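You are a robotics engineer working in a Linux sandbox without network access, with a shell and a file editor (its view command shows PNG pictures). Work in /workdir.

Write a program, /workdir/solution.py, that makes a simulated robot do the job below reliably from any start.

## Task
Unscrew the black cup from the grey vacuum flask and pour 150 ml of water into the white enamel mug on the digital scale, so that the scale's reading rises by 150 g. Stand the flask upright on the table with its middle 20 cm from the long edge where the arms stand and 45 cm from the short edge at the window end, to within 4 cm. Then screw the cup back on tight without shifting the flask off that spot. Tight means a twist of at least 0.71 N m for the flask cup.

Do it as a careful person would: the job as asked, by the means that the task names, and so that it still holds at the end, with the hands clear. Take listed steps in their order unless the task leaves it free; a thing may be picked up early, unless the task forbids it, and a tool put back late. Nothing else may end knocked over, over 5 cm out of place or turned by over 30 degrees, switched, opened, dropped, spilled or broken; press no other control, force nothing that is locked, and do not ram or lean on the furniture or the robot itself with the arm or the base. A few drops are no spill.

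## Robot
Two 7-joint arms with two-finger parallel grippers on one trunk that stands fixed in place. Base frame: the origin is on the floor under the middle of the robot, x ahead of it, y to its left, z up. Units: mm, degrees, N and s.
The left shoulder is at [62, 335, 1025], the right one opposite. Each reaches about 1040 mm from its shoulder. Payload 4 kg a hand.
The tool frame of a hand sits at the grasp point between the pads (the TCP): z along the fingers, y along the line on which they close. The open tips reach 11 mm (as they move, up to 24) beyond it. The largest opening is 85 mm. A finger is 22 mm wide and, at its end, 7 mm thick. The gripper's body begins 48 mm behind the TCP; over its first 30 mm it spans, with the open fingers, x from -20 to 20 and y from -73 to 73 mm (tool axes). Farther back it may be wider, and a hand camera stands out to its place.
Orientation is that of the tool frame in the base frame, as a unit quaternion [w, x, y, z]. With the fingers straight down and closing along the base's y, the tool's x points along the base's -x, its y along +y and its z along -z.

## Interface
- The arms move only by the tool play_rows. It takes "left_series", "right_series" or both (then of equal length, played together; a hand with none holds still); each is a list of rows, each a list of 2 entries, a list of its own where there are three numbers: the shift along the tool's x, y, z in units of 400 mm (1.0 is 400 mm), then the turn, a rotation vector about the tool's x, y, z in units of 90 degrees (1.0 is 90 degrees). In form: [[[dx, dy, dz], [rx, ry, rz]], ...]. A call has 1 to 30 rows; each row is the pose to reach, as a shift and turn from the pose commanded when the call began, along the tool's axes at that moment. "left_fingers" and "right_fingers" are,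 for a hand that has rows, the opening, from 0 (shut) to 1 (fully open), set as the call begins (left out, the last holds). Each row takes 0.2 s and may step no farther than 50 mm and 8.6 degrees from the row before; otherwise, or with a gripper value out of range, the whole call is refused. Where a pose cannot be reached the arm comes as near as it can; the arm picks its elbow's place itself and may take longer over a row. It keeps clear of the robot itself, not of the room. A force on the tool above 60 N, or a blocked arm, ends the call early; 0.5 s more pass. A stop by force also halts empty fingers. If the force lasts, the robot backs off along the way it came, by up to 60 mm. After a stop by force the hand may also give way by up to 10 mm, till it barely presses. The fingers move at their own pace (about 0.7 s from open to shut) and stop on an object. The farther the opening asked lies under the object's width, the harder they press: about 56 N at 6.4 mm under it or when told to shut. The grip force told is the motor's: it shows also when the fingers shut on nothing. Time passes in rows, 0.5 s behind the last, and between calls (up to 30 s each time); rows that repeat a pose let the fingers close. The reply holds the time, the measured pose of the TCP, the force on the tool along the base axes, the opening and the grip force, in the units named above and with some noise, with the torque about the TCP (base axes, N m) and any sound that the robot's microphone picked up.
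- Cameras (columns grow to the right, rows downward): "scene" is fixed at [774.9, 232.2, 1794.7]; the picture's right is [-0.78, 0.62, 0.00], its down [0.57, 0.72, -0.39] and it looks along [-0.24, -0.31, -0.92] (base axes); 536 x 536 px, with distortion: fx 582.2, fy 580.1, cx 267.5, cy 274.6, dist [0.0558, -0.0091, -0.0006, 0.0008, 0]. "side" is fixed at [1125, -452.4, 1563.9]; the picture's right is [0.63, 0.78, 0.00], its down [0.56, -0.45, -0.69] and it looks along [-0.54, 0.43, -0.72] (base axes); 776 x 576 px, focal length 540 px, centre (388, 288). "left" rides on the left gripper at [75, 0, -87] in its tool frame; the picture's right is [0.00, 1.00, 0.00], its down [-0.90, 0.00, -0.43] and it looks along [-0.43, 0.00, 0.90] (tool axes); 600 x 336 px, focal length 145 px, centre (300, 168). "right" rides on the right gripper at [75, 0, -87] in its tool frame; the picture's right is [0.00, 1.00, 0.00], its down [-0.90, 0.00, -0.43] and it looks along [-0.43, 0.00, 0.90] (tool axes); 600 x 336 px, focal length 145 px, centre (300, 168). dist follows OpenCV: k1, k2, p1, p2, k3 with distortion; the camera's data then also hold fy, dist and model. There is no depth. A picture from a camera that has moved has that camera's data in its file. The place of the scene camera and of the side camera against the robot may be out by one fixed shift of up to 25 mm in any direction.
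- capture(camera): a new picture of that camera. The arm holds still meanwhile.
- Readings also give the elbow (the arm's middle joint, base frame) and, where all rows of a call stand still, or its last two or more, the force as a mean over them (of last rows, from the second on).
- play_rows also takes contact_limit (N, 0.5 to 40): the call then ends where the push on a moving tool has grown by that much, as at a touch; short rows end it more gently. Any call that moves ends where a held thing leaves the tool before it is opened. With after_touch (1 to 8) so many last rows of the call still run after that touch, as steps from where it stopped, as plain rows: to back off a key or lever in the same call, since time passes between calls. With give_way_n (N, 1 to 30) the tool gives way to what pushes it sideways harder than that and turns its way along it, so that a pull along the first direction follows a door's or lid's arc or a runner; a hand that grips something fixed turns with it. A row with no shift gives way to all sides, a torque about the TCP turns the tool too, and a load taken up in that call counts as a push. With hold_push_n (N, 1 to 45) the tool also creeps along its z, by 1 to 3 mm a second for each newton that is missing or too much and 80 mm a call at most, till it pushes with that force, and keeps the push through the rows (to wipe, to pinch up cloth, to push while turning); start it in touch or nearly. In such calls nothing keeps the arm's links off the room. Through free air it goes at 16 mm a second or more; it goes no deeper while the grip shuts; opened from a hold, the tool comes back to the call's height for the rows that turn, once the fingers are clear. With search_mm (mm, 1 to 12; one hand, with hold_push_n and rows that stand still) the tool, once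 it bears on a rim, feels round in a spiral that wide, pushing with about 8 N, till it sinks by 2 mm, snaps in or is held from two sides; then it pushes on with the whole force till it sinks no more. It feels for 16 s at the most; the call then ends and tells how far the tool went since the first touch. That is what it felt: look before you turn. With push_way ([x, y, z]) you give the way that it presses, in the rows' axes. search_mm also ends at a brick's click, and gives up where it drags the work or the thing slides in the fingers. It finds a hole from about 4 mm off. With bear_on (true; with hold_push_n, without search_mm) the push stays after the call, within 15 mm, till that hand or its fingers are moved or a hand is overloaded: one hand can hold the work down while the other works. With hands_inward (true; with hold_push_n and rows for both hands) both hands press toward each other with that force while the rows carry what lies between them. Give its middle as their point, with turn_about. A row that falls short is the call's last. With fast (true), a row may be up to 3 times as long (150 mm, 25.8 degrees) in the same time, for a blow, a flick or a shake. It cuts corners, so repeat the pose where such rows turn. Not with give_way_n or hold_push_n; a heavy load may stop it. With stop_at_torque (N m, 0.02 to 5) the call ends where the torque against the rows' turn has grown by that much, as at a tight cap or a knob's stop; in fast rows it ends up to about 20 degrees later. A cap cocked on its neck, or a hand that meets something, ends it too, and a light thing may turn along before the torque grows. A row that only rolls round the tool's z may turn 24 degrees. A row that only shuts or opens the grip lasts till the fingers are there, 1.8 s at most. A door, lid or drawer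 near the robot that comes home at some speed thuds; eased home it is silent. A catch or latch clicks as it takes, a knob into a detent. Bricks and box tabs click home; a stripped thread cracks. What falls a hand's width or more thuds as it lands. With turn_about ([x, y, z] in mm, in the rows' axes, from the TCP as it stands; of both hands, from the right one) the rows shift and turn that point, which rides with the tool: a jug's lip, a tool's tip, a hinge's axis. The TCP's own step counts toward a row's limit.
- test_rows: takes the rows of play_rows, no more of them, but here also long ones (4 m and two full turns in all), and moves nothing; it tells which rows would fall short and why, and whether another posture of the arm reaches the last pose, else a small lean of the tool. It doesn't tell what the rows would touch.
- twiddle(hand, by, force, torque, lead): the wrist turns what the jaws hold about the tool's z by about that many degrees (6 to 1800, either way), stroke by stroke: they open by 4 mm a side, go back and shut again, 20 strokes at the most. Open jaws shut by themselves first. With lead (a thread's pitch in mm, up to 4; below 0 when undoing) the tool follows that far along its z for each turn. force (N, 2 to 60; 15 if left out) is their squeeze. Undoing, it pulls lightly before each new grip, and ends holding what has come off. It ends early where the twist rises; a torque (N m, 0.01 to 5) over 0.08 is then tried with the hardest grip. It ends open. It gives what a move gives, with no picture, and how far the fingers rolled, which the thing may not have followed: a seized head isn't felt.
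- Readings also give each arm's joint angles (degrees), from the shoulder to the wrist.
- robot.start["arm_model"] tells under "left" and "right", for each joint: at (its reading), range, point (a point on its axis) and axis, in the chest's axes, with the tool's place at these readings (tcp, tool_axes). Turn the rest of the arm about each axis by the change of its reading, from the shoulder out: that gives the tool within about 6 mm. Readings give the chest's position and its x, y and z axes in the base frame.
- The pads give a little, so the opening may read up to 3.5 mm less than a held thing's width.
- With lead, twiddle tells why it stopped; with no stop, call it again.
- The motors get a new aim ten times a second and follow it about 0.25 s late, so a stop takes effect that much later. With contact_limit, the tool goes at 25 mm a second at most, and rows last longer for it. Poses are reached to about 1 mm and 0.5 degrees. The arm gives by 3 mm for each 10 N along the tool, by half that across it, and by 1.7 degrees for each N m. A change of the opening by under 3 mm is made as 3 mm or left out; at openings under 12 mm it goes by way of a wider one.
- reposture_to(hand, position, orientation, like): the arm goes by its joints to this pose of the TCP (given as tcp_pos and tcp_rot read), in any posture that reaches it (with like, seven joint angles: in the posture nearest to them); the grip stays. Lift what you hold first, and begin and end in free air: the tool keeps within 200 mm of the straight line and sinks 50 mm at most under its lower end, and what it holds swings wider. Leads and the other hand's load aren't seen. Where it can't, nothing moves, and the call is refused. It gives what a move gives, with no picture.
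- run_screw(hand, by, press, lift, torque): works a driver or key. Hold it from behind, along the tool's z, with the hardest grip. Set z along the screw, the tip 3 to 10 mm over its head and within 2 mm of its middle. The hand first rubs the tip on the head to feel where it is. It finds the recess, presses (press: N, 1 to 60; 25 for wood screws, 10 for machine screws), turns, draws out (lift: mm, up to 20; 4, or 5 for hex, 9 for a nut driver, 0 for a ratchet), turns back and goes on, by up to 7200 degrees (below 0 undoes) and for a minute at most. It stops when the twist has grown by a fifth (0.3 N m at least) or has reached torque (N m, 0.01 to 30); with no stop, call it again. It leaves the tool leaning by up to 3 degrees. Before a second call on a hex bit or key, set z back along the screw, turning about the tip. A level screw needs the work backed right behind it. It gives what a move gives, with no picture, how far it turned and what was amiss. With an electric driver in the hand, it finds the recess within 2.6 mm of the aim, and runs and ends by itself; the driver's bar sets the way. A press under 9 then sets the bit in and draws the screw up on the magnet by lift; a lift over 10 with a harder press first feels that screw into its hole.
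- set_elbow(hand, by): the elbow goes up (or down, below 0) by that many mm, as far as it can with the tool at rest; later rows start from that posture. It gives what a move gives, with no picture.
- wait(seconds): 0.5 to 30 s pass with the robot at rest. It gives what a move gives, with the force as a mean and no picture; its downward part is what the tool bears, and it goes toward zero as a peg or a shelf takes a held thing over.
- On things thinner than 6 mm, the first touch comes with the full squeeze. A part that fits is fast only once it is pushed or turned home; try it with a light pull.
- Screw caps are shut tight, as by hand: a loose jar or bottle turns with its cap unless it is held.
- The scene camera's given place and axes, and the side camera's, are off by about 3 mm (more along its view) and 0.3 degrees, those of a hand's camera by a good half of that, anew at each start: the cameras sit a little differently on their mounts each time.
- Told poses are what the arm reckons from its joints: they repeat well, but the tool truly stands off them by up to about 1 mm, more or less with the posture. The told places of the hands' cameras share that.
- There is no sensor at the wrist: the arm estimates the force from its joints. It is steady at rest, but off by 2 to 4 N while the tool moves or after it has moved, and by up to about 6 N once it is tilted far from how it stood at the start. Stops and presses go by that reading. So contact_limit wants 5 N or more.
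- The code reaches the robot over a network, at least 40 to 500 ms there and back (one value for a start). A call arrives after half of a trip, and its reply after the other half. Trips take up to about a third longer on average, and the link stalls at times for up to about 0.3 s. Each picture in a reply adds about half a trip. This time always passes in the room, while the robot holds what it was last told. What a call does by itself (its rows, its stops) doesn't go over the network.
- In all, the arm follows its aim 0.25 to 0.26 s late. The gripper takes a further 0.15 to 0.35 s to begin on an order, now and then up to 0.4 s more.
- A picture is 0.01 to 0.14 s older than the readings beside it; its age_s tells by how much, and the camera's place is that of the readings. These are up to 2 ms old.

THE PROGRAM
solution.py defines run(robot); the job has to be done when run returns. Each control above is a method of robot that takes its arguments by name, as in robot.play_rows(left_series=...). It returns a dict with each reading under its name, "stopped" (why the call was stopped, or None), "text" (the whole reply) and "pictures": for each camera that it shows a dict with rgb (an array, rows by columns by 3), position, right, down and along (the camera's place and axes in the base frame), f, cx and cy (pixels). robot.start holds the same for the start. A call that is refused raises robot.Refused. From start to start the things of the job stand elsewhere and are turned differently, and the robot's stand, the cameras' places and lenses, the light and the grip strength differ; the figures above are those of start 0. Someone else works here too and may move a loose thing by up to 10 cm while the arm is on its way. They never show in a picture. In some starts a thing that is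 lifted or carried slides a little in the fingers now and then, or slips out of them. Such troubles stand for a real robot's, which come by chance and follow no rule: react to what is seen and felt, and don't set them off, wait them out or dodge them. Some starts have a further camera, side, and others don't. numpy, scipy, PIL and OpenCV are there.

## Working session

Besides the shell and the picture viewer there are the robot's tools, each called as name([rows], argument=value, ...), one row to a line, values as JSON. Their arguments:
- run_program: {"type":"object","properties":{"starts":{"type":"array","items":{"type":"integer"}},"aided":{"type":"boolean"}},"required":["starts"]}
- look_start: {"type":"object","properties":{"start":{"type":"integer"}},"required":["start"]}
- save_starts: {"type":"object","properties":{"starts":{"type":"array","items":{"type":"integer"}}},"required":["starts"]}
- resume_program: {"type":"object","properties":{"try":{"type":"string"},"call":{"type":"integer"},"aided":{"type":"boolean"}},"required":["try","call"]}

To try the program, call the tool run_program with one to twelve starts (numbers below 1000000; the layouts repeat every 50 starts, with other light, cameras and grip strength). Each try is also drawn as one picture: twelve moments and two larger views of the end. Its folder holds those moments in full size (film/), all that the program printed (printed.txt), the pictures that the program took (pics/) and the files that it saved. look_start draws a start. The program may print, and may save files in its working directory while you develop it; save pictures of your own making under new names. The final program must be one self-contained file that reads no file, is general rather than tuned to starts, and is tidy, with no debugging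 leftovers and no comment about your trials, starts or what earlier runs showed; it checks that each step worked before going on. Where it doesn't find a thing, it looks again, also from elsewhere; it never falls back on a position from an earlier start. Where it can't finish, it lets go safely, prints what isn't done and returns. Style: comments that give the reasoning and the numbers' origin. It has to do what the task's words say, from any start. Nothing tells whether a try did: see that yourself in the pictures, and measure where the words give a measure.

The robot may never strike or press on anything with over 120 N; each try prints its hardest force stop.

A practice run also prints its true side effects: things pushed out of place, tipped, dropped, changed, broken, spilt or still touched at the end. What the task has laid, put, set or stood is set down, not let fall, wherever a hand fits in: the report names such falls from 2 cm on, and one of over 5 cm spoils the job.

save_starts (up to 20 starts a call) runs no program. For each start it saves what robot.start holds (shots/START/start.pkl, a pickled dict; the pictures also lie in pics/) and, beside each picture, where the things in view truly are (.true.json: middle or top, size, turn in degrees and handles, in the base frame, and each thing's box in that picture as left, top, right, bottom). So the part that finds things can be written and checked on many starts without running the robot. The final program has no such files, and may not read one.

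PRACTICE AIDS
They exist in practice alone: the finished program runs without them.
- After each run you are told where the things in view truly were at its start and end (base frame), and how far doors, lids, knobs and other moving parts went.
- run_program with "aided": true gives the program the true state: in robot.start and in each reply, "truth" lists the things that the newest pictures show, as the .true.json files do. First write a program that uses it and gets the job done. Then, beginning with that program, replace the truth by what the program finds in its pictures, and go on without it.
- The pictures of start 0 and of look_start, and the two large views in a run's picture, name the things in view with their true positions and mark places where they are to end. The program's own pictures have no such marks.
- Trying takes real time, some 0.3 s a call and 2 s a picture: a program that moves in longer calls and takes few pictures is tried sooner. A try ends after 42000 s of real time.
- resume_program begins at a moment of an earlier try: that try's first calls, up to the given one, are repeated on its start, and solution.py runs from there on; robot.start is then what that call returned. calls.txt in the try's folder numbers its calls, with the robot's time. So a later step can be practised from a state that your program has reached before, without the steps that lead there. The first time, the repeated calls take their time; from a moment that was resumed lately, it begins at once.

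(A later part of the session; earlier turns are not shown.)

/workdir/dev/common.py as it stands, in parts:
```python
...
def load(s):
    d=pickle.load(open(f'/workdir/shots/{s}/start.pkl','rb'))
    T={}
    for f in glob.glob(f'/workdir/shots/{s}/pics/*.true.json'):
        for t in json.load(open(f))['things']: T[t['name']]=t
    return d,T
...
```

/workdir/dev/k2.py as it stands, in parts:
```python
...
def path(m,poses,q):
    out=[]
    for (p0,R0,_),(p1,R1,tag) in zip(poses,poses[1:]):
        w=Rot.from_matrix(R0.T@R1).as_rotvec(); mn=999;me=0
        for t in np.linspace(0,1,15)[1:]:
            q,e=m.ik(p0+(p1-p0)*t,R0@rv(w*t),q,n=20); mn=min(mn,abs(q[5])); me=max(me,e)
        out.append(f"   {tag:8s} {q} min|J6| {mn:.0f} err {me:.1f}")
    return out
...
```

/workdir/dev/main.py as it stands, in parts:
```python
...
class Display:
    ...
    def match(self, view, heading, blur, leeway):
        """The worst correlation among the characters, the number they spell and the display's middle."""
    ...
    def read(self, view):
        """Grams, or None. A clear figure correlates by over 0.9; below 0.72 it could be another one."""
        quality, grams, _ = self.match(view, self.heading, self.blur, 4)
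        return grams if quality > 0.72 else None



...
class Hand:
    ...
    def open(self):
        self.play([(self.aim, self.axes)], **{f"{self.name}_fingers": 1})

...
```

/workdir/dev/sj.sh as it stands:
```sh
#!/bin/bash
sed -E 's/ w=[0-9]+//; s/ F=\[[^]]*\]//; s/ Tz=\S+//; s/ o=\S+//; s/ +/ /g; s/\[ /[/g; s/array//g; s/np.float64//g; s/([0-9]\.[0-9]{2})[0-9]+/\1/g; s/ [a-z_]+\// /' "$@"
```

View /workdir/dev/z.png

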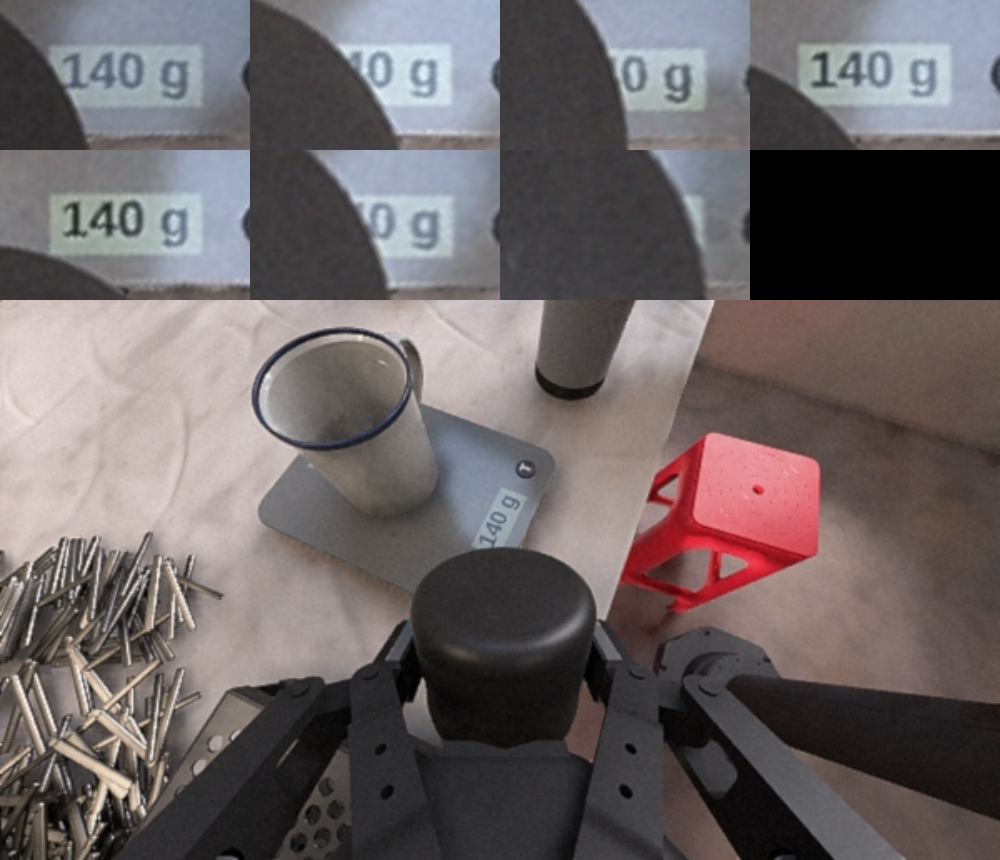

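```bash
cd /workdir && for s in 0 22 12; do echo == $s; grep -E " L (play|repo|set_)" runs/014_start$s/log.txt | bash dev/sj.sh | grep -vE "tighten|cup_is_free|take_cup_off" | sed -E 's/ dp=(\[[^]]*\])?//; s/ t=\S+//' | cut -c1-110 | awk 'NR<=8 || /leave_scale|watch_scale|put_cup_on|let_go/ || (NR%9==0)'; done; python3 - <<'EOF'
import pickle
d=pickle.load(open('/workdir/shots/0/start.pkl','rb'))
print(d['arm_model']['left']['range'],d['arm_model']['right']['range'])
EOF
```

```text
== 0
 3 look_out L repo p=[540.2 199.8 1090. ] az=-30 J=[-19 14 -15 144 40 -59 -12] e=1433
 5 leave_scale L play p=[676.4 175.8 1068.4] az=-50 J=[-22 36 -17 108 75 -56 -33] e=1368
 6 survey L play p=[706. 175.6 1068.3] az=-65 J=[-8 36 -2 72 128 -63 -88] e=1364
 8 watch_scale L play p=[674.4 157.2 838.6] az=-65 J=[-4 49 -6 88 124 -39 -70] e=1304
 10 leave_scale L play p=[672.9 181.6 1068.6] az=-50 J=[-31 38 -29 108 78 -50 -30] e=1358
 31 grip_cup L play p=[632.6 -5.4 1054.8] az=-54 J=[-10 39 -32 112 49 -43 -10] e=1354
 32 grip_cup L play p=[683.3 -78.7 989. ] az=-55 J=[1 52 -29 100 43 -42 -3] e=1287
 33 grip_cup L play p=[718. -126.4 978.8] az=-55 J=[6 57 -29 89 42 -37 -4] e=1258
 34 grip_cup L play p=[716.7 -126.8 979.4] az=-55 J=[6 57 -29 89 42 -37 -4] e=1258 left_fingers=0
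 55 grip_cup L play p=[717.7 -125.9 982.6] az=-55 J=[-4 65 -51 89 32 -26 22] e=1208
 75 leave_scale L play p=[673.4 180.7 1067.7] az=-50 J=[-54 70 -84 107 49 -2 23] e=1175
 76 watch_scale L play p=[670. 163.2 837.8] az=-65 J=[-35 72 -72 88 51 37 30] e=1158
189 leave_scale L play p=[673.9 181.2 1067.4] az=-50 J=[-54 70 -85 107 47 -1 26] e=1172
190 put_cup_on L play p=[674.5 181.7 1062.6] az=-50 J=[-54 71 -84 107 47 -1 26] e=1169
191 put_cup_on L play p=[799.8 -98.5 1062.8] az=-55 J=[-10 71 -71 70 42 0 24] e=1167
199 put_cup_on L play p=[800.6 -103.6 985.9] az=-55 J=[-9 79 -70 71 45 -6 27] e=1111 left_fingers=1
210 grip_cup L play p=[797.2 -97.8 980.2] az=-5 J=[47 58 9 74 -60 -41 36] e=1245 left_fingers=0
227 grip_cup L play p=[798.1 -98.9 978.1] az=-5 J=[72 74 66 75 -60 -8 -8] e=1132 left_fingers=0
254 let_go L play p=[798. -96.6 980.1] az=-15 J=[62 63 45 82 -24 -26 -22] e=1213 left_fingers=1
255 let_go L play p=[674.1 -63.9 1022.6] az=-15 J=[75 50 48 107 -25 -35 -19] e=1294
== 22
 3 look_out L repo p=[540.4 200.5 1090.1] az=-30 J=[-20 14 -17 144 39 -59 -11] e=1433
 5 leave_scale L play p=[777.4 135.9 1067.6] az=-50 J=[-15 45 -19 88 78 -47 -43] e=1323
 6 survey L play p=[807.4 135.2 1067.9] az=-65 J=[0 52 6 41 126 -72 -102] e=1283
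 8 watch_scale L play p=[775.3 116.9 838.7] az=-65 J=[6 59 6 62 125 -52 -85] e=1238
 10 leave_scale L play p=[774.3 130.6 1068.7] az=-50 J=[-16 45 -21 89 77 -45 -41] e=1324
 31 grip_cup L play p=[738.9 -57. 1056. ] az=-55 J=[1 47 -25 89 60 -36 -27] e=1313
 32 grip_cup L play p=[789.2 -129.6 991.2] az=-55 J=[9 60 -24 73 59 -32 -26] e=1235
 33 grip_cup L play p=[823.5 -177.8 980.1] az=-55 J=[14 67 -24 58 67 -26 -35] e=1191
 34 grip_cup L play p=[823.2 -177.9 980.4] az=-55 J=[14 67 -24 58 67 -26 -35] e=1192 left_fingers=0
 55 grip_cup L play p=[824.1 -178.3 984. ] az=-55 J=[12 68 -30 58 69 -23 -33] e=1186
 74 leave_scale L play p=[774.7 134.4 1069.1] az=-50 J=[-40 75 -84 88 45 6 30] e=1142
 75 watch_scale L play p=[771.6 112.3 838.2] az=-64 J=[-20 77 -70 62 44 45 40] e=1125
176 leave_scale L play p=[774.1 131.9 1068.8] az=-50 J=[-40 74 -84 88 40 6 35] e=1144
177 put_cup_on L play p=[774.3 130.6 1063.7] az=-50 J=[-39 75 -84 88 40 5 35] e=1141
178 put_cup_on L play p=[906.6 -148.2 1064.3] az=-55 J=[9 84 -94 26 42 26 50] e=1072
188 put_cup_on L play p=[903.9 -152.8 984.1] az=-55 J=[7 93 -99 30 40 20 59] e=1011 left_fingers=1
253 let_go L play p=[904.1 -152.4 984.4] az=-55 J=[7 93 -99 30 40 20 60] e=1012 left_fingers=1
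254 let_go L play p=[829.9 -46.8 1020.1] az=-55 J=[-15 83 -82 68 38 5 42] e=1083
== 12
 3 look_out L repo p=[540.1 200.2 1089.7] az=-30 J=[-20 14 -16 144 39 -59 -11] e=1433
 5 leave_scale L play p=[774.5 175.5 1068.8] az=-50 J=[-19 45 -17 88 82 -51 -46] e=1324
 6 survey L play p=[804.4 175.8 1070.2] az=-65 J=[-4 52 3 41 128 -74 -100] e=1283
 8 watch_scale L play p=[772.7 156.8 839.7] az=-65 J=[1 59 4 63 127 -53 -83] e=1242
 10 leave_scale L play p=[774.5 178.1 1068.3] az=-50 J=[-23 46 -23 88 85 -47 -45] e=1319
 31 grip_cup L play p=[737.9 -10.5 1057.2] az=-55 J=[-7 47 -28 91 66 -37 -29] e=1314
 32 grip_cup L play p=[789.6 -82.7 990.9] az=-55 J=[3 60 -27 76 63 -33 -26] e=1240
 33 grip_cup L play p=[822.7 -131.6 981.3] az=-55 J=[8 65 -27 64 69 -28 -33] e=1203
 34 grip_cup L play p=[822.7 -131.1 981.6] az=-55 J=[8 65 -27 64 69 -28 -33] e=1203 left_fingers=0
 55 grip_cup L play p=[822.1 -132.4 984.8] az=-55 J=[12 63 -16 64 66 -34 -38] e=1216
 75 leave_scale L play p=[774.1 178.1 1069.2] az=-50 J=[-44 78 -89 86 40 13 39] e=1116
 76 watch_scale L play p=[771.8 159. 838.9] az=-65 J=[-25 78 -72 61 43 48 44] e=1121
 78 watch_scale L play p=[771.3 159.6 1039.4] az=-20 J=[-10 36 -34 86 43 16 -26] e=1368
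 80 leave_scale L play p=[774.5 176.6 1068.8] az=-50 J=[-44 83 -95 87 62 17 21] e=1084
 81 watch_scale L play p=[771.5 158.3 838.5] az=-65 J=[-26 84 -86 61 60 56 37] e=1072
 83 watch_scale L play p=[771.2 158.4 1039.3] az=-20 J=[-22 44 -59 85 74 29 -46] e=1329
 85 leave_scale L play p=[774.8 178.8 1069. ] az=-50 J=[-42 89 -104 86 75 25 14] e=1040
 86 watch_scale L play p=[762.3 142. 839.7] az=-55 J=[-30 86 -87 76 76 44 14] e=1062
 88 watch_scale L play p=[762.2 144.2 1038.9] az=-20 J=[-25 55 -79 86 93 46 -53] e=1270
 90 leave_scale L play p=[774.3 179. 1067.9] az=-50 J=[-42 90 -106 86 78 27 13] e=1029
 91 watch_scale L play p=[790.8 156.8 839.7] az=-75 J=[-21 93 -104 45 66 70 56] e=1010
 93 watch_scale L play p=[791. 157.6 1039.3] az=-20 J=[-25 61 -84 81 94 50 -47] e=1234
 95 leave_scale L play p=[774.7 178.8 1068.7] az=-50 J=[-42 90 -106 86 78 27 13] e=1027
114 leave_scale L play p=[774.7 179.1 1068.9] az=-50 J=[-42 90 -106 86 78 27 13] e=1028
115 put_cup_on L play p=[775.2 179.3 1064.2] az=-50 J=[-42 91 -106 86 78 26 13] e=1025
116 put_cup_on L play p=[903.3 -107. 1064.7] az=-55 J=[3 89 -114 34 70 30 39] e=1037
124 put_cup_on L play p=[903.6 -108.2 985.1] az=-55 J=[3 100 -119 38 69 25 50] e=961 left_fingers=1
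133 grip_cup L set_ p=[903.7 -108.6 986.1] az=-55 J=[4 80 -47 38 -62 25 115] e=1103 by=400.0 !! left hand out 
148 grip_cup L set_ p=[901.8 -107. 977.5] az=-55 J=[22 73 20 40 -117 46 110] e=1146 by=400.0 !! left hand out 
163 grip_cup L set_ p=[901.3 -107.2 976.6] az=-55 J=[21 73 19 40 -116 46 110] e=1145 by=400.0 !! left hand out
189 let_go L play p=[900.8 -107.6 979. ] az=-33 J=[48 78 66 60 -158 38 99] e=1110 left_fingers=1
190 let_go L play p=[792.7 -38.7 1021.3] az=-33 J=[59 67 70 93 -157 57 107] e=1183
[[-175.0, 175.0], [-126.0, 126.0], [-175.0, 175.0], [2.0, 145.0], [-175.0, 175.0], [-117.0, 117.0], [-175.0, 175.0]] [[-175.0, 175.0], [-126.0, 126.0], [-175.0, 175.0], [2.0, 145.0], [-175.0, 175.0], [-117.0, 117.0], [-175.0, 175.0]]
```

```bash
cd /workdir && grep -nE "tilt_to|READ|WEIGH|NEXT" runs/014_start4/log.txt | bash dev/sj.sh | sed -E 's/ p=\[[^]]*\]//; s/ dp=\[[^]]*\]//; s/ J=\[[^]]*\]//' | tail -52; tail -n +108 runs/014_start4/calls.txt | head -60 | tr '\n' ';'
```

```text
148:118 t=257.2 tilt_to R play az=-9 e=1043
149: READ -> 140 q=0.86 n=119
150: NEXT_STEP -> ((3.05), None) tilt=73.00 t=257.2 missing=150.0
151:120 t=259.3 tilt_to R play az=-9 e=1043
152: READ -> 140 q=0.87 n=121
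153: NEXT_STEP -> ((2.27), None) tilt=76.05 t=259.3 missing=150.0
154:122 t=261.4 tilt_to R play az=-9 e=1047
155: READ -> 141 q=0.91 n=123
156: NEXT_STEP -> ((1.78), None) tilt=78.33 t=261.4 missing=149.0
157:124 t=263.4 tilt_to R play az=-9 e=1046
158: READ -> 159 q=0.90 n=125
159: NEXT_STEP -> ((1.15), None) tilt=80.12 t=263.4 missing=131.0
160:126 t=265.4 tilt_to R play az=-9 e=1047
161: READ -> 166 q=0.89 n=127
162: NEXT_STEP -> ((1.41), None) tilt=81.27 t=265.4 missing=124.0
163:128 t=267.5 tilt_to R play az=-9 e=1047
164: READ -> 189 q=0.89 n=129
165: NEXT_STEP -> ((1.06), None) tilt=82.68 t=267.5 missing=101.0
166:130 t=269.6 tilt_to R play az=-9 e=1045
167: READ -> 213 q=0.91 n=131
168: NEXT_STEP -> ((1.03), None) tilt=83.74 t=269.6 missing=77.0
169:132 t=271.6 tilt_to R play az=-9 e=1047
170: READ -> 246 q=0.92 n=133
171: NEXT_STEP -> ((0.46), (1.52)) tilt=84.78 t=271.6 missing=44.0
172:134 t=275.6 tilt_to R play az=-9 e=1045
173: READ -> 273 q=0.90 n=135
174: READ -> 273 q=0.90 n=136
175: READ -> 273 q=0.91 n=137
176: WEIGH -> 273.0 
177:138 t=279.6 tilt_to R play az=-9 e=1049
178:139 t=280.9 tilt_to R play az=-9 e=1049
179: READ -> 276 q=0.92 n=140
180: NEXT_STEP -> ((0.42), None) tilt=82.78 t=280.9 missing=14.0
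181:141 t=283.0 tilt_to R play az=-9 e=1048
182: READ -> 277 q=0.93 n=142
183: NEXT_STEP -> ((0.48), None) tilt=83.20 t=283.0 missing=13.0
184:143 t=285.1 tilt_to R play az=-9 e=1049
185: READ -> 278 q=0.94 n=144
186: NEXT_STEP -> ((0.48), None) tilt=83.69 t=285.1 missing=12.0
187:145 t=287.2 tilt_to R play az=-9 e=1048
188: READ -> 281 q=0.88 n=146
189: NEXT_STEP -> ((0.43), None) tilt=84.17 t=287.2 missing=9.0
190:147 t=289.5 tilt_to R play az=-9 e=1048
191: READ -> 285 q=0.88 n=148
192: NEXT_STEP -> ((0.42), (1.73)) tilt=84.61 t=289.5 missing=5.0
193:149 t=293.7 tilt_to R play az=-9 e=1045
194: READ -> 292 q=0.90 n=150
195: READ -> 292 q=0.90 n=151
196: READ -> 292 q=0.90 n=152
197: WEIGH -> 292.0 
198:153 t=298.6 tilt_to R play az=-10 e=1064
201:155 t=303.2 tilt_to R play az=-10 e=1114
108 246.5 s play_rows;109 247.1 s capture;110 248.7 s play_rows;111 249.2 s capture;112 250.8 s play_rows;113 251.4 s capture;114 252.9 s play_rows;115 253.4 s capture;116 255.1 s play_rows;117 255.6 s capture;118 257.2 s play_rows;119 257.8 s capture;120 259.3 s play_rows;121 259.9 s capture;122 261.4 s play_rows;123 261.9 s capture;124 263.4 s play_rows;125 263.9 s capture;126 265.4 s play_rows;127 266.0 s capture;128 267.5 s play_rows;129 268.0 s capture;130 269.6 s play_rows;131 270.1 s capture;132 271.6 s play_rows;133 272.2 s capture;134 275.6 s play_rows;135 276.2 s capture;136 277.0 s capture;137 277.8 s capture;138 279.6 s play_rows;139 280.9 s play_rows;140 281.4 s capture;141 283.0 s play_rows;142 283.6 s capture;143 285.1 s play_rows;144 285.6 s capture;145 287.2 s play_rows;146 287.8 s capture;147 289.5 s play_rows;148 290.0 s capture;149 293.7 s play_rows;150 294.2 s capture;151 295.0 s capture;152 295.9 s capture;153 298.6 s play_rows;154 299.1 s capture;155 303.2 s play_rows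;156 303.8 s capture;157 305.5 s play_rows;158 306.0 s capture;159 308.4 s play_rows;160 308.9 s capture;161 312.0 s play_rows;162 314.0 s play_rows;163 315.9 s play_rows;164 318.1 s play_rows;165 318.6 s capture;166 322.3 s set_elbow;167 325.1 s play_rows;
```

```bash
cd /workdir && cat > dev/pf.py <<'EOF'
import re,glob,sys,numpy as np
from scipy.optimize import least_squares
def trace(run):
    calls={int(l.split()[0]):float(l.split()[1]) for l in open(run+'/calls.txt') if l[0].isdigit() or l.strip()[0].isdigit()}
    L=open(run+'/log.txt').read().split('\n'); ev=[];obs=[]; tilt=45; pend=None; started=False; g0=None; lastplay=None
    for i,l in enumerate(L):
        m=re.search(r'WEIGH -> (\S+)',l)
        if m and g0 is None: g0=float(m[1]); continue
        if g0 is None: continue
        m=re.match(r'\s*(\d+) t=(\S+) .*(dose|pour)/tilt_to R play',l)
        if m:
            t=float(m[2])
            if m[3]=='pour':
                if started: ev.append((t,3,0,tilt+10)); tilt+=10
                continue
            started=True
            if pend is not None: ev.append((t,2,0,tilt-12)); tilt-=12; pend=None
            else:
                mm=re.search(r'tilt=(\S+)',' '.join(L[i+1:i+3]))
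                if mm: tilt=float(mm[1]); ev.append((t,1,0,tilt))
        m=re.search(r'READ -> (\d+) q=\S+ n=(\d+)',l)
        if m and started: obs.append((calls[int(m[2])]-.07,float(m[1])-g0))
        m=re.search(r'NEXT_STEP -> \((.*), (.*)\) tilt',l)
        if m and m[2]!='None': pend=1
    T=[0];A=[45]
    for t,n,_,a in ev: T+=[t-.5-.2*n+.25,t-.25]; A+=[A[-1],a]
    return np.array(T),np.array(A),np.array(obs)
DT=.05
def static(th,G,c): # grams beyond those at 80 deg
    x=np.clip(th,60,100)-82; return G*(x+c*x*x)
def sim(T,A,ts,p,off):
    G,c,k,n,lag,dly,imp=p
    t=np.arange(ts[0]-1,ts[-1]+.2,DT); S=static(np.maximum(np.interp(t,T,A),70),G,c)+off
    m=0;y=0;Y=np.zeros(len(t))
    for i,s in enumerate(S):
        E=max(s-m,0); q=k*(E/20)**n; m+=q*DT; y+=(m+imp*q-y)*DT/(lag+DT); Y[i]=y
    return np.interp(ts-dly,t,Y)
if __name__=='__main__':
    runs=[r for r in sorted(sum([glob.glob(f'runs/{a}_*') for a in sys.argv[1:]],[])) if 'NEXT_STEP' in open(r+'/log.txt').read()]
    D=[]
    for r in runs:
        T,A,o=trace(r); k=max(0,np.argmax(o[:,1]>3.5)-2); D.append((T,A,o[k:]))
    def res(x):
        return np.concatenate([(sim(T,A,o[:,0],[*x[:5],abs(x[5]),0],off)-o[:,1])*np.where(o[:,1]>80,1,.4) for (T,A,o),off in zip(D,x[6:])])
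    x0=np.r_[27,0,12,1.5,.3,.2,[ (82-np.interp(o[np.argmax(o[:,1]>100),0],T,A))*27+125 for T,A,o in D]]
    f=least_squares(res,x0,x_scale=np.r_[3,.01,3,.3,.2,.2,[5]*len(D)],diff_step=1e-3,max_nfev=40); x=f.x
    print(x.round(3),np.sqrt(np.mean(f.fun**2)))
    for r,(T,A,o),off in zip(runs,D,x[6:]):
        print(r[5:],*[f'{b:.0f}({a-b:+.0f})' for a,b in zip(sim(T,A,o[:,0],[*x[:5],abs(x[5]),0],off),o[:,1])])
EOF
head -3 runs/014_start4/calls.txt; python3 dev/pf.py 014
```

```text
1 9.8 s reposture_to
2 10.4 s capture
3 19.7 s reposture_to
[ 3.3811e+01 -1.4000e-02  1.0642e+01  3.9800e-01 -2.5000e-02 -1.7300e-01
  1.3230e+01 -2.9929e+01  3.2717e+01 -3.8901e+01  1.3559e+01  6.8822e+01
  6.5989e+01 -5.7060e+00  1.4292e+01] 3.3086791527250643
014_start0 0(+0) 0(+0) 13(-13) 16(-12) 27(-10) 36(-4) 49(-0) 68(-3) 89(-8) 103(-5) 117(-4) 127(-1) 135(+3) 141(+4) 149(-0) 149(-0) 150(-1)
014_start14 0(+0) 0(+0) 5(-4) 21(-14) 27(-8) 33(+1) 48(+1) 69(-5) 87(-5) 102(-5) 115(-4) 126(-1) 135(+1) 145(+3) 145(+3) 145(+3) 145(+3) 145(+3) 147(+1) 147(+1) 150(-2) 151(-3) 151(-3) 151(-3)
014_start17 0(+0) 2(-2) 9(-7) 18(-7) 27(-3) 37(-0) 56(-3) 70(-1) 83(-0) 97(+0) 112(-0) 123(+2) 137(-0) 148(-1) 148(-1) 148(-1)
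014_start2 0(+0) 3(-3) 16(-12) 25(-7) 36(-2) 53(-1) 80(-2) 92(+1) 106(+1) 123(-1) 139(-3) 147(-1) 147(-1) 147(-1)
014_start22 0(+0) 0(+0) 13(-12) 23(-13) 26(-3) 35(+1) 54(+1) 71(-1) 87(+0) 102(+2) 118(+1) 133(+1) 143(+4) 143(+4) 143(+4) 147(+0) 149(-2) 150(-3) 150(-3) 150(-3)
014_start3 0(+0) 0(+0) 12(-12) 34(-25) 37(-7) 63(-6) 97(-8) 120(-3) 139(+9) 140(+8) 140(+8) 144(+4) 145(+3) 146(+2) 147(+1) 152(-1) 157(-3) 157(-3) 157(-3)
014_start4 0(+0) 1(-1) 19(-18) 26(-15) 49(-12) 73(-5) 106(-5) 133(+6) 133(+6) 133(+6) 136(+3) 137(+2) 138(+1) 141(-2) 145(-0) 152(-1) 152(-1) 152(-1)
014_start6 0(+0) 2(-2) 15(-12) 29(-8) 39(-4) 50(+0) 83(-8) 94(-5) 109(-5) 123(-4) 132(-1) 138(+1) 142(+2) 145(+1) 150(-1) 150(-1) 150(-1)
014_start7 0(+0) 3(-3) 21(-15) 29(-9) 40(-3) 62(-5) 81(-3) 99(-2) 119(-3) 132(+1) 143(+6) 143(+6) 143(+6) 144(+5) 145(+4) 147(+2) 148(+1) 153(-4) 153(-4) 153(-4)/workdir/dev/pf.py:36: RuntimeWarning: overflow encountered in scalar power
  E=max(s-m,0); q=k*(E/20)**n; m+=q*DT; y+=(m+imp*q-y)*DT/(lag+DT); Y[i]=y
/workdir/dev/pf.py:36: RuntimeWarning: invalid value encountered in scalar multiply
  E=max(s-m,0); q=k*(E/20)**n; m+=q*DT; y+=(m+imp*q-y)*DT/(lag+DT); Y[i]=y
/workdir/dev/pf.py:36: RuntimeWarning: overflow encountered in scalar divide
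  E=max(s-m,0); q=k*(E/20)**n; m+=q*DT; y+=(m+imp*q-y)*DT/(lag+DT); Y[i]=y
/workdir/dev/pf.py:36: RuntimeWarning: invalid value encountered in scalar add
  E=max(s-m,0); q=k*(E/20)**n; m+=q*DT; y+=(m+imp*q-y)*DT/(lag+DT); Y[i]=y
```

```bash
cd /workdir && python3 - <<'EOF'
import sys; sys.path.insert(0,'dev')
from pf import *
runs=[r for r in sorted(glob.glob('runs/014_*')) if 'NEXT_STEP' in open(r+'/log.txt').read()]
D=[]
for r in runs:
    T,A,o=trace(r); k=max(0,np.argmax(o[:,1]>3.5)-2); D.append((T,A,o[k:]))
for n in (1,1.5):
    P=lambda x:[x[0],x[1],x[2],n,x[3],x[4],0]
    def res(x):
        return np.concatenate([(sim(T,A,o[:,0],P(x),off)-o[:,1])*np.where(o[:,1]>60,1,.3) for (T,A,o),off in zip(D,x[5:])])
    x0=np.r_[27,0.001,12,.2,.1,[ (82-np.interp(o[np.argmax(o[:,1]>100),0],T,A))*27+125 for T,A,o in D]]
    lo=np.r_[10,-.1,2,0,-.5,[-300]*len(D)];hi=np.r_[60,.1,80,2,1.5,[300]*len(D)]
    f=least_squares(res,x0,x_scale=np.r_[3,.01,3,.2,.2,[5]*len(D)],diff_step=1e-3,max_nfev=40,bounds=(lo,hi)); x=f.x
    print(n,x.round(2),np.sqrt(np.mean(f.fun**2)))
    for r,(T,A,o),off in zip(runs,D,x[5:]):
        print(r[5:],*[f'{b:.0f}({a-b:+.0f})' for a,b in zip(sim(T,A,o[:,0],P(x),off),o[:,1])])
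EOF
```

```text
1 [26.52  0.    4.68  0.93 -0.5  52.49 15.12 70.65  9.85 52.91 98.32 92.51
 37.93 54.08] 2.238525720019544
014_start0 0(+0) 0(+1) 13(-6) 16(-2) 27(-0) 36(+4) 49(+7) 68(+3) 89(-2) 103(-1) 117(-2) 127(-1) 135(+1) 141(+1) 149(+0) 149(+1) 150(-0)
014_start14 0(+0) 0(+1) 5(+0) 21(-7) 27(-2) 33(+6) 48(+5) 69(-1) 87(-2) 102(-3) 115(-3) 126(-1) 135(-1) 145(+2) 145(+2) 145(+2) 145(+3) 145(+3) 147(+1) 147(+1) 150(-1) 151(-2) 151(-2) 151(-2)
014_start17 0(+0) 2(+0) 9(-1) 18(-1) 27(+3) 37(+6) 56(+3) 70(+4) 83(+4) 97(+4) 112(+2) 123(+2) 137(-2) 148(-4) 148(-4) 148(-4)
014_start2 0(+0) 3(+1) 16(-4) 25(+0) 36(+4) 53(+4) 80(+2) 92(+4) 106(+3) 123(+0) 139(-3) 147(-2) 147(-2) 147(-2)
014_start22 0(+0) 0(+1) 13(-7) 23(-7) 26(+2) 35(+6) 54(+5) 71(+3) 87(+3) 102(+4) 118(+1) 133(-1) 143(+1) 143(+2) 143(+2) 147(-1) 149(-3) 150(-4) 150(-4) 150(-4)
014_start3 0(+0) 0(+0) 12(-7) 34(-13) 37(+3) 63(+1) 97(-4) 120(-3) 139(+5) 140(+4) 140(+5) 144(+1) 145(+0) 146(-1) 147(-1) 152(-1) 157(-2) 157(-2) 157(-2)
014_start4 0(+0) 1(-1) 19(-14) 26(-3) 49(-4) 73(-0) 106(-5) 133(+1) 133(+2) 133(+3) 136(-0) 137(-1) 138(-2) 141(-3) 145(-1) 152(+2) 152(+2) 152(+2)
014_start6 0(+0) 2(+1) 15(-5) 29(-1) 39(+2) 50(+6) 83(-4) 94(-2) 109(-4) 123(-5) 132(-3) 138(-1) 142(+1) 145(+3) 150(+5) 150(+5) 150(+5)
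014_start7 0(+0) 3(+1) 21(-7) 29(-2) 40(+3) 62(+1) 81(+1) 99(+1) 119(-2) 132(-1) 143(+2) 143(+3) 143(+3) 144(+3) 145(+2) 147(+0) 148(-0) 153(-4) 153(-4) 153(-4)
1.5 [ 2.5790e+01  1.0000e-02  2.1700e+00  1.0100e+00 -5.0000e-01  6.3790e+01
  2.5180e+01  8.1880e+01  2.0370e+01  6.3810e+01  1.1001e+02  1.0412e+02
  5.0050e+01  6.5170e+01] 2.1288216253964936
014_start0 0(+0) 0(+1) 13(-6) 16(-2) 27(-1) 36(+3) 49(+7) 68(+4) 89(-2) 103(+0) 117(-1) 127(-1) 135(+0) 141(+1) 149(-0) 149(+0) 150(-1)
014_start14 0(+0) 0(+1) 5(-1) 21(-9) 27(-4) 33(+4) 48(+3) 69(-2) 87(-2) 102(-3) 115(-2) 126(-1) 135(-1) 145(+1) 145(+2) 145(+2) 145(+3) 145(+3) 147(+1) 147(+1) 150(-1) 151(-1) 151(-1) 151(-1)
014_start17 0(+0) 2(+1) 9(-1) 18(-1) 27(+3) 37(+6) 56(+3) 70(+4) 83(+4) 97(+4) 112(+2) 123(+2) 137(-3) 148(-4) 148(-4) 148(-4)
014_start2 0(+0) 3(+1) 16(-5) 25(-1) 36(+3) 53(+3) 80(+1) 92(+3) 106(+3) 123(+0) 139(-3) 147(-2) 147(-1) 147(-1)
014_start22 0(+0) 0(+1) 13(-7) 23(-8) 26(+1) 35(+5) 54(+4) 71(+3) 87(+4) 102(+4) 118(+1) 133(-1) 143(+1) 143(+1) 143(+2) 147(-1) 149(-3) 150(-4) 150(-4) 150(-4)
014_start3 0(+0) 0(+0) 12(-6) 34(-13) 37(+3) 63(+2) 97(-3) 120(-3) 139(+4) 140(+4) 140(+4) 144(+1) 145(-0) 146(-1) 147(-0) 152(-1) 157(-2) 157(-2) 157(-2)
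014_start4 0(+0) 1(-1) 19(-12) 26(-3) 49(-3) 73(+0) 106(-4) 133(+1) 133(+2) 133(+2) 136(-0) 137(-1) 138(-2) 141(-2) 145(-1) 152(+1) 152(+2) 152(+2)
014_start6 0(+0) 2(+2) 15(-5) 29(-2) 39(+2) 50(+5) 83(-4) 94(-2) 109(-4) 123(-5) 132(-3) 138(-1) 142(+1) 145(+3) 150(+5) 150(+5) 150(+5)
014_start7 0(+0) 3(+1) 21(-7) 29(-3) 40(+3) 62(-0) 81(+1) 99(+1) 119(-3) 132(-1) 143(+2) 143(+2) 143(+3) 144(+3) 145(+2) 147(+0) 148(-0) 153(-3) 153(-3) 153(-3)
```

```bash
cd /workdir && cat > dev/ps.py <<'EOF'
import numpy as np,sys
def next_step(log,par):
    """log rows: (time, tilt, missing)"""
    tau,floor,div,top,d0,d1,win=par
    times,tilts,missing=np.array(log).T
    period=np.median(np.diff(times)) if len(log)>1 else 1.5
    n=max(2,round(win/period)+1)
    G=np.interp(tilts[-1],(60,70,76,80),(5,11,22,26))
    if len(log)>1:
        t,a,m=times[-n:],tilts[-n:],missing[-n:]
        flow=max(0,-np.polyfit(t,m,1)[0])
        if missing[0]-missing[-1]>3: flow=max(0,flow+(G*(a[-1]-a[:-1].mean()*.6-a[1:].mean()*.4)+m[-1]-m.mean())/tau)
    else: flow=0
    seconds=missing[-1]/max(flow,.1)-(d1*period+d0)
    wanted=np.clip((missing[-1]-flow*period)/div,floor,top)
    change=np.clip((wanted*period*.5+tau*(wanted-flow))/G,-2,4)
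    if missing[0]-missing[-1]<=3: change=np.clip((wanted*period+1.5*wanted)/G,0,4)
    return change,max(seconds,0) if seconds<period else None
def trial(rng,trip,par,fn=next_step):
    n=rng.choice([1,1.5]); G=rng.uniform(23,30); k={1:4.7,1.5:2.2}[n]*rng.uniform(.7,1.6); on=rng.uniform(77,82); lag=rng.uniform(.2,.6); gush=rng.uniform(0,10)
    S=dict(t=0,m=0,y=0,th=70.,g=0); hist=[(0,70.)]; ymax=[]
    def run(dt):
        for _ in range(int(round(dt/.05))):
            S['t']+=.05; T,A=zip(*hist[-4:]); th=np.interp(S['t']-.25,T,A); E=max(G*(th-on)-S['m'],0); q=k*(E/20)**n
            if E>25 and S['g']<gush: q+=10; S['g']+=.5
            S['m']+=q*.05; S['y']+=(S['m']-S['y'])*.05/(lag+.05); S['q']=q
    def tr(): return trip*(1+rng.uniform(0,.66))+(rng.uniform(0,.3) if rng.random()<.08 else 0)
    def play(th,rows=1,after=0):
        run(after); hist.append((S['t'],S['th'])); hist.append((S['t']+.2*rows,th)); S['th']=th; run(.2*rows+.5)
    log=[];change=0;t0=None
    while S['t']<120:
        play(S['th']+change); t=S['t']; run(tr()); r=round(S['y']+rng.normal(0,.7)+(rng.normal(0,.12)*S['q'])); run(1.5*tr())
        if t0 is None and r>3: t0=t
        log.append((t,S['th'],150-r)); change,sec=fn(log,par)
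        if sec is not None:
            q=S['q']; play(S['th']-12,2,round(sec/.2)*.2); run(2); return S['m']-150,S['t']-t0-2,q
    return -99,99,0
def ev(par,N=40,fn=next_step):
    o=''
    for trip in(.05,.13,.3,.5):
        rng=np.random.default_rng(1); r=np.array([trial(rng,trip,par,fn) for _ in range(N)])
        o+=f' | {r[:,0].mean():+.1f}±{r[:,0].std():.1f} [{r[:,0].min():.0f},{r[:,0].max():.0f}] {r[:,1].mean():.0f}s q={r[:,2].mean():.1f}'
    print(par,o)
if __name__=='__main__':
  for par in [(4,3.5,4,14,.3,.4,3),(3,3.5,4,14,.3,.4,3),(3,3,5,14,.3,.4,3),(3,3,5,14,.3,.4,2),(3,3,5,14,.3,.4,4),(2,3,5,14,.3,.4,3),(3,3,6,12,.3,.4,3),(3,2.5,4,14,.3,.4,3)]: ev(par)
EOF
time python3 dev/ps.py
```

```text
(4, 3.5, 4, 14, 0.3, 0.4, 3)  | +0.3±0.7 [-1,2] 19s q=3.2 | +0.3±1.3 [-3,3] 19s q=2.9 | -0.4±1.4 [-3,3] 21s q=2.7 | -3.1±3.7 [-14,4] 20s q=3.6
(3, 3.5, 4, 14, 0.3, 0.4, 3)  | +0.6±1.1 [-2,4] 18s q=3.4 | +0.5±1.2 [-2,3] 19s q=3.2 | +0.4±1.3 [-2,3] 21s q=2.9 | -3.5±3.8 [-14,2] 21s q=3.7
(3, 3, 5, 14, 0.3, 0.4, 3)  | +0.2±1.1 [-2,3] 20s q=2.8 | +0.3±1.3 [-2,4] 21s q=2.7 | -0.1±1.1 [-2,2] 23s q=2.3 | -2.6±4.2 [-13,4] 24s q=2.6
(3, 3, 5, 14, 0.3, 0.4, 2)  | -0.3±1.1 [-3,2] 20s q=2.8 | -0.1±1.2 [-3,2] 21s q=2.6 | -0.4±2.1 [-6,4] 23s q=2.3 | -2.6±4.2 [-13,4] 24s q=2.6
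(3, 3, 5, 14, 0.3, 0.4, 4)  | +0.3±0.7 [-1,2] 21s q=2.8 | +0.1±1.0 [-2,2] 22s q=2.6 | +0.1±1.3 [-2,3] 23s q=2.3 | +0.5±1.5 [-3,3] 25s q=2.2
(2, 3, 5, 14, 0.3, 0.4, 3)  | +1.0±1.0 [-2,2] 20s q=3.2 | +1.1±1.1 [-2,3] 21s q=3.1 | +1.3±1.6 [-2,4] 23s q=2.6 | -2.6±3.7 [-13,4] 24s q=2.7
(3, 3, 6, 12, 0.3, 0.4, 3)  | +0.3±1.1 [-2,3] 24s q=2.6 | +0.1±1.0 [-3,2] 24s q=2.5 | -0.1±1.4 [-3,3] 26s q=2.3 | -1.8±2.4 [-9,3] 28s q=2.1
(3, 2.5, 4, 14, 0.3, 0.4, 3)  | -0.0±1.0 [-3,3] 19s q=2.5 | +0.5±1.0 [-2,3] 20s q=2.4 | +0.1±1.3 [-3,3] 22s q=2.1 | -3.4±4.1 [-13,2] 22s q=3.4
real	0m4.263s
user	0m4.330s
sys	0m0.024s
```

```bash
cd /workdir && cat > dev/ps2.py <<'EOF'
from ps import *
def ns(log,par):
    tau,floor,div,top,d0,d1,win,h=par
    period=np.median(np.diff(np.array(log)[:,0])) if len(log)>1 else 1.5
    times,tilts,missing=np.array(log[-max(3,round(win/period)):]).T
    G=np.interp(tilts[-1],(60,70,76,80),(5,11,22,26))
    flow=-np.polyfit(times,missing,1)[0] if len(log)>1 else 0
    flow=max(.1,flow+(G*(tilts[-1]-tilts.mean())+missing[-1]-missing.mean())/tau)
    seconds=missing[-1]/flow-(d1*period+d0)
    wanted=np.clip((missing[-1]-flow*period)/div,floor,top)
    change=np.clip((wanted*period*h+tau*(wanted-flow))/G,-2,4)
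    return change,max(seconds,0) if seconds<period else None
for par in [(3,3,5,14,.3,.4,4.5,.5),(3,3,5,14,.3,.4,4.5,1),(3.5,3,5,14,.3,.4,4.5,1),(3.5,3,4,14,.3,.4,4.5,1),(3.5,3,4,14,.3,.4,4.5,.5),(3.5,3,4,14,.3,.4,3.5,1),(3.5,3,4,14,0,.6,4.5,1),(3.5,3,4,15,0,.6,5,1),(4,3,4,15,0,.6,5,1)]: ev(par,100,ns)
EOF
cd dev && python3 ps2.py
```

```text
(3, 3, 5, 14, 0.3, 0.4, 4.5, 0.5)  | +0.3±0.9 [-2,3] 20s q=2.8 | +0.4±1.0 [-2,3] 21s q=2.7 | +0.2±1.4 [-3,4] 22s q=2.4 | +0.6±1.7 [-4,6] 24s q=2.2
(3, 3, 5, 14, 0.3, 0.4, 4.5, 1)  | +0.5±1.0 [-2,3] 18s q=3.2 | +0.5±1.1 [-2,4] 18s q=3.2 | +0.5±1.7 [-4,5] 19s q=3.0 | +1.3±2.1 [-4,7] 20s q=2.8
(3.5, 3, 5, 14, 0.3, 0.4, 4.5, 1)  | +0.4±1.0 [-3,3] 18s q=3.1 | +0.2±1.1 [-2,3] 19s q=3.0 | +0.0±1.2 [-4,3] 19s q=2.8 | +0.2±2.1 [-7,8] 20s q=2.7
(3.5, 3, 4, 14, 0.3, 0.4, 4.5, 1)  | +0.4±1.1 [-2,3] 17s q=3.2 | +0.5±1.1 [-3,3] 17s q=3.1 | +0.4±1.6 [-4,6] 18s q=3.0 | -0.9±3.9 [-16,7] 18s q=3.8
(3.5, 3, 4, 14, 0.3, 0.4, 4.5, 0.5)  | +0.3±0.9 [-1,2] 19s q=2.8 | +0.5±1.0 [-2,3] 19s q=2.7 | +0.1±1.5 [-5,4] 21s q=2.4 | +0.5±1.6 [-3,4] 22s q=2.3
(3.5, 3, 4, 14, 0.3, 0.4, 3.5, 1)  | +0.2±1.2 [-3,3] 17s q=3.1 | +0.0±1.4 [-3,5] 17s q=3.1 | +0.4±1.6 [-4,6] 18s q=3.0 | -0.9±3.9 [-16,7] 18s q=3.8
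(3.5, 3, 4, 14, 0, 0.6, 4.5, 1)  | +0.7±1.0 [-2,3] 17s q=3.2 | +0.6±1.2 [-2,4] 17s q=3.1 | +0.0±2.0 [-12,6] 18s q=3.0 | -2.4±5.1 [-22,5] 18s q=4.1
(3.5, 3, 4, 15, 0, 0.6, 5, 1)  | +0.8±1.0 [-2,3] 17s q=3.2 | +0.7±1.1 [-3,3] 17s q=3.1 | +0.2±1.6 [-4,5] 17s q=3.1 | -1.9±4.5 [-20,7] 18s q=4.1
(4, 3, 4, 15, 0, 0.6, 5, 1)  | +0.7±1.0 [-2,3] 17s q=3.1 | +0.3±1.0 [-2,3] 17s q=3.0 | -0.2±2.2 [-15,6] 18s q=2.9 | -3.5±5.9 [-28,5] 17s q=4.4
```

```bash
cd /workdir && python3 - <<'EOF'
import json,glob,numpy as np
for r in sorted(glob.glob('runs/*')):
    try: ms=[json.loads(l) for l in open(r+'/meta.jsonl')]
    except: continue
    F=[];M=[];S=[]
    first=True
    for m in ms:
        T=m.get('truth',{})
        if not isinstance(T,dict): continue
        if 'check_hold' in m.get('tag',''): first=False
        if first and 'vacuum flask' in T: F.append(T['vacuum flask']['centre'])
        if 'enamel mug' in T: M.append(T['enamel mug']['centre'])
        if 'digital scale' in T: S.append(T['digital scale']['centre'])
    f=lambda A:np.ptp(np.array(A),axis=0).round().tolist() if A else None
    print(r[5:],len(ms),f(F),f(M),f(S))
EOF
grep -c "CHECK_HOLD -> False" runs/01[0-4]*/log.txt | tr '\n' ' '; grep -h "CUP_SLIDE" runs/01[0-4]*/log.txt | awk '{printf "%.1f ",$3}'
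```

```text
008_start1 48 [196.0, 71.0, 26.0] [0.0, 0.0, 0.0] [0.0, 0.0, 0.0]
008_start12 61 [139.0, 42.0, 25.0] [0.0, 0.0, 0.0] [0.0, 0.0, 0.0]
008_start14 46 [190.0, 42.0, 27.0] [0.0, 0.0, 0.0] [0.0, 0.0, 0.0]
008_start17 74 [118.0, 97.0, 52.0] [2.0, 2.0, 0.0] [0.0, 0.0, 0.0]
008_start2 59 [252.0, 229.0, 123.0] [6.0, 30.0, 0.0] [0.0, 0.0, 0.0]
008_start22 44 [121.0, 72.0, 27.0] [0.0, 0.0, 0.0] [0.0, 0.0, 0.0]
008_start23 72 [233.0, 118.0, 127.0] [2.0, 7.0, 0.0] [0.0, 0.0, 0.0]
008_start3 51 [140.0, 83.0, 55.0] [0.0, 0.0, 0.0] [0.0, 0.0, 0.0]
008_start4 67 [138.0, 58.0, 25.0] [0.0, 0.0, 0.0] [0.0, 0.0, 0.0]
008_start6 47 [189.0, 156.0, 26.0] [0.0, 0.0, 0.0] [0.0, 0.0, 0.0]
008_start7 51 [131.0, 33.0, 29.0] [0.0, 0.0, 0.0] [0.0, 0.0, 0.0]
008_start9 90 [137.0, 88.0, 46.0] [0.0, 0.0, 0.0] [0.0, 0.0, 0.0]
010_start11 13 [120.0, 133.0, 141.0] [0.0, 0.0, 0.0] [0.0, 0.0, 0.0]
010_start24 13 [241.0, 269.0, 138.0] [1.0, 0.0, 0.0] [0.0, 0.0, 0.0]
010_start25 14 [205.0, 239.0, 139.0] [7.0, 7.0, 0.0] [0.0, 0.0, 0.0]
010_start30 12 [101.0, 153.0, 141.0] [1.0, 6.0, 0.0] [0.0, 0.0, 0.0]
010_start62 12 [151.0, 96.0, 140.0] [0.0, 5.0, 0.0] [0.0, 0.0, 0.0]
010_start66 13 [246.0, 100.0, 138.0] [0.0, 0.0, 0.0] [0.0, 0.0, 0.0]
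010_start8 13 [190.0, 146.0, 140.0] [0.0, 0.0, 0.0] [0.0, 0.0, 0.0]
010_start84 12 [220.0, 115.0, 113.0] [2.0, 3.0, 0.0] [0.0, 0.0, 0.0]
012_start0 27 [0.0, 0.0, 0.0] [0.0, 0.0, 0.0] [0.0, 0.0, 0.0]
012_start1 27 [0.0, 0.0, 0.0] [0.0, 0.0, 0.0] [0.0, 0.0, 0.0]
012_start11 27 [0.0, 0.0, 0.0] [0.0, 0.0, 0.0] [0.0, 0.0, 0.0]
012_start24 35 [0.0, 0.0, 0.0] [0.0, 0.0, 0.0] [0.0, 0.0, 0.0]
013_start0 42 [0.0, 0.0, 0.0] [0.0, 0.0, 0.0] [0.0, 0.0, 0.0]
013_start12 38 [0.0, 0.0, 0.0] [0.0, 0.0, 0.0] [0.0, 0.0, 0.0]
013_start14 45 [0.0, 0.0, 0.0] [0.0, 0.0, 0.0] [0.0, 0.0, 0.0]
013_start17 36 [0.0, 0.0, 0.0] [0.0, 0.0, 0.0] [0.0, 0.0, 0.0]
013_start2 38 [0.0, 0.0, 0.0] [0.0, 0.0, 0.0] [0.0, 0.0, 0.0]
013_start3 37 [0.0, 0.0, 0.0] [0.0, 0.0, 0.0] [0.0, 0.0, 0.0]
013_start4 31 [0.0, 0.0, 0.0] [0.0, 0.0, 0.0] [0.0, 0.0, 0.0]
013_start6 33 [0.0, 0.0, 0.0] [0.0, 0.0, 0.0] [0.0, 0.0, 0.0]
013_start7 42 [0.0, 0.0, 0.0] [0.0, 0.0, 0.0] [0.0, 0.0, 0.0]
013_start9 38 [0.0, 0.0, 0.0] [0.0, 0.0, 0.0] [0.0, 0.0, 0.0]
014_start0 63 [0.0, 0.0, 0.0] [0.0, 0.0, 0.0] [0.0, 0.0, 0.0]
014_start12 31 [0.0, 0.0, 0.0] [0.0, 0.0, 0.0] [0.0, 0.0, 0.0]
014_start14 69 [0.0, 0.0, 0.0] [0.0, 0.0, 0.0] [0.0, 0.0, 0.0]
014_start17 55 [0.0, 0.0, 0.0] [0.0, 0.0, 0.0] [0.0, 0.0, 0.0]
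014_start2 60 [0.0, 0.0, 0.0] [0.0, 0.0, 0.0] [0.0, 0.0, 0.0]
014_start22 95 [0.0, 0.0, 0.0] [0.0, 0.0, 0.0] [0.0, 0.0, 0.0]
014_start3 60 [0.0, 0.0, 0.0] [0.0, 0.0, 0.0] [0.0, 0.0, 0.0]
014_start4 59 [0.0, 0.0, 0.0] [0.0, 0.0, 0.0] [0.0, 0.0, 0.0]
014_start6 62 [0.0, 0.0, 0.0] [0.0, 0.0, 0.0] [0.0, 0.0, 0.0]
014_start7 66 [0.0, 0.0, 0.0] [0.0, 0.0, 0.0] [0.0, 0.0, 0.0]
015_start12 7 [0.0, 0.0, 0.0] [0.0, 0.0, 0.0] [0.0, 0.0, 0.0]
runs/010_start11/log.txt:0 runs/010_start24/log.txt:0 runs/010_start25/log.txt:0 runs/010_start30/log.txt:0 runs/010_start62/log.txt:0 runs/010_start66/log.txt:0 runs/010_start8/log.txt:0 runs/010_start84/log.txt:0 runs/011_start11/log.txt:0 runs/012_start0/log.txt:0 runs/012_start1/log.txt:0 runs/012_start11/log.txt:0 runs/012_start24/log.txt:1 runs/013_start0/log.txt:1 runs/013_start12/log.txt:1 runs/013_start14/log.txt:1 runs/013_start17/log.txt:0 runs/013_start2/log.txt:1 runs/013_start3/log.txt:0 runs/013_start4/log.txt:0 runs/013_start6/log.txt:3 runs/013_start7/log.txt:3 runs/013_start9/log.txt:0 runs/014_start0/log.txt:3 runs/014_start12/log.txt:1 runs/014_start14/log.txt:0 runs/014_start17/log.txt:0 runs/014_start2/log.txt:0 runs/014_start22/log.txt:0 runs/014_start3/log.txt:0 runs/014_start4/log.txt:0 runs/014_start6/log.txt:0 runs/014_start7/log.txt:1 2.0 2.6 0.7 3.0 3.1 2.4 3.3 3.7 2.6 3.6 3.6 1.1 4.2 1.8 2.4 2.2 5.5 2.4 2.2 1.6 3.1 2.3 3.0 2.6 
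```

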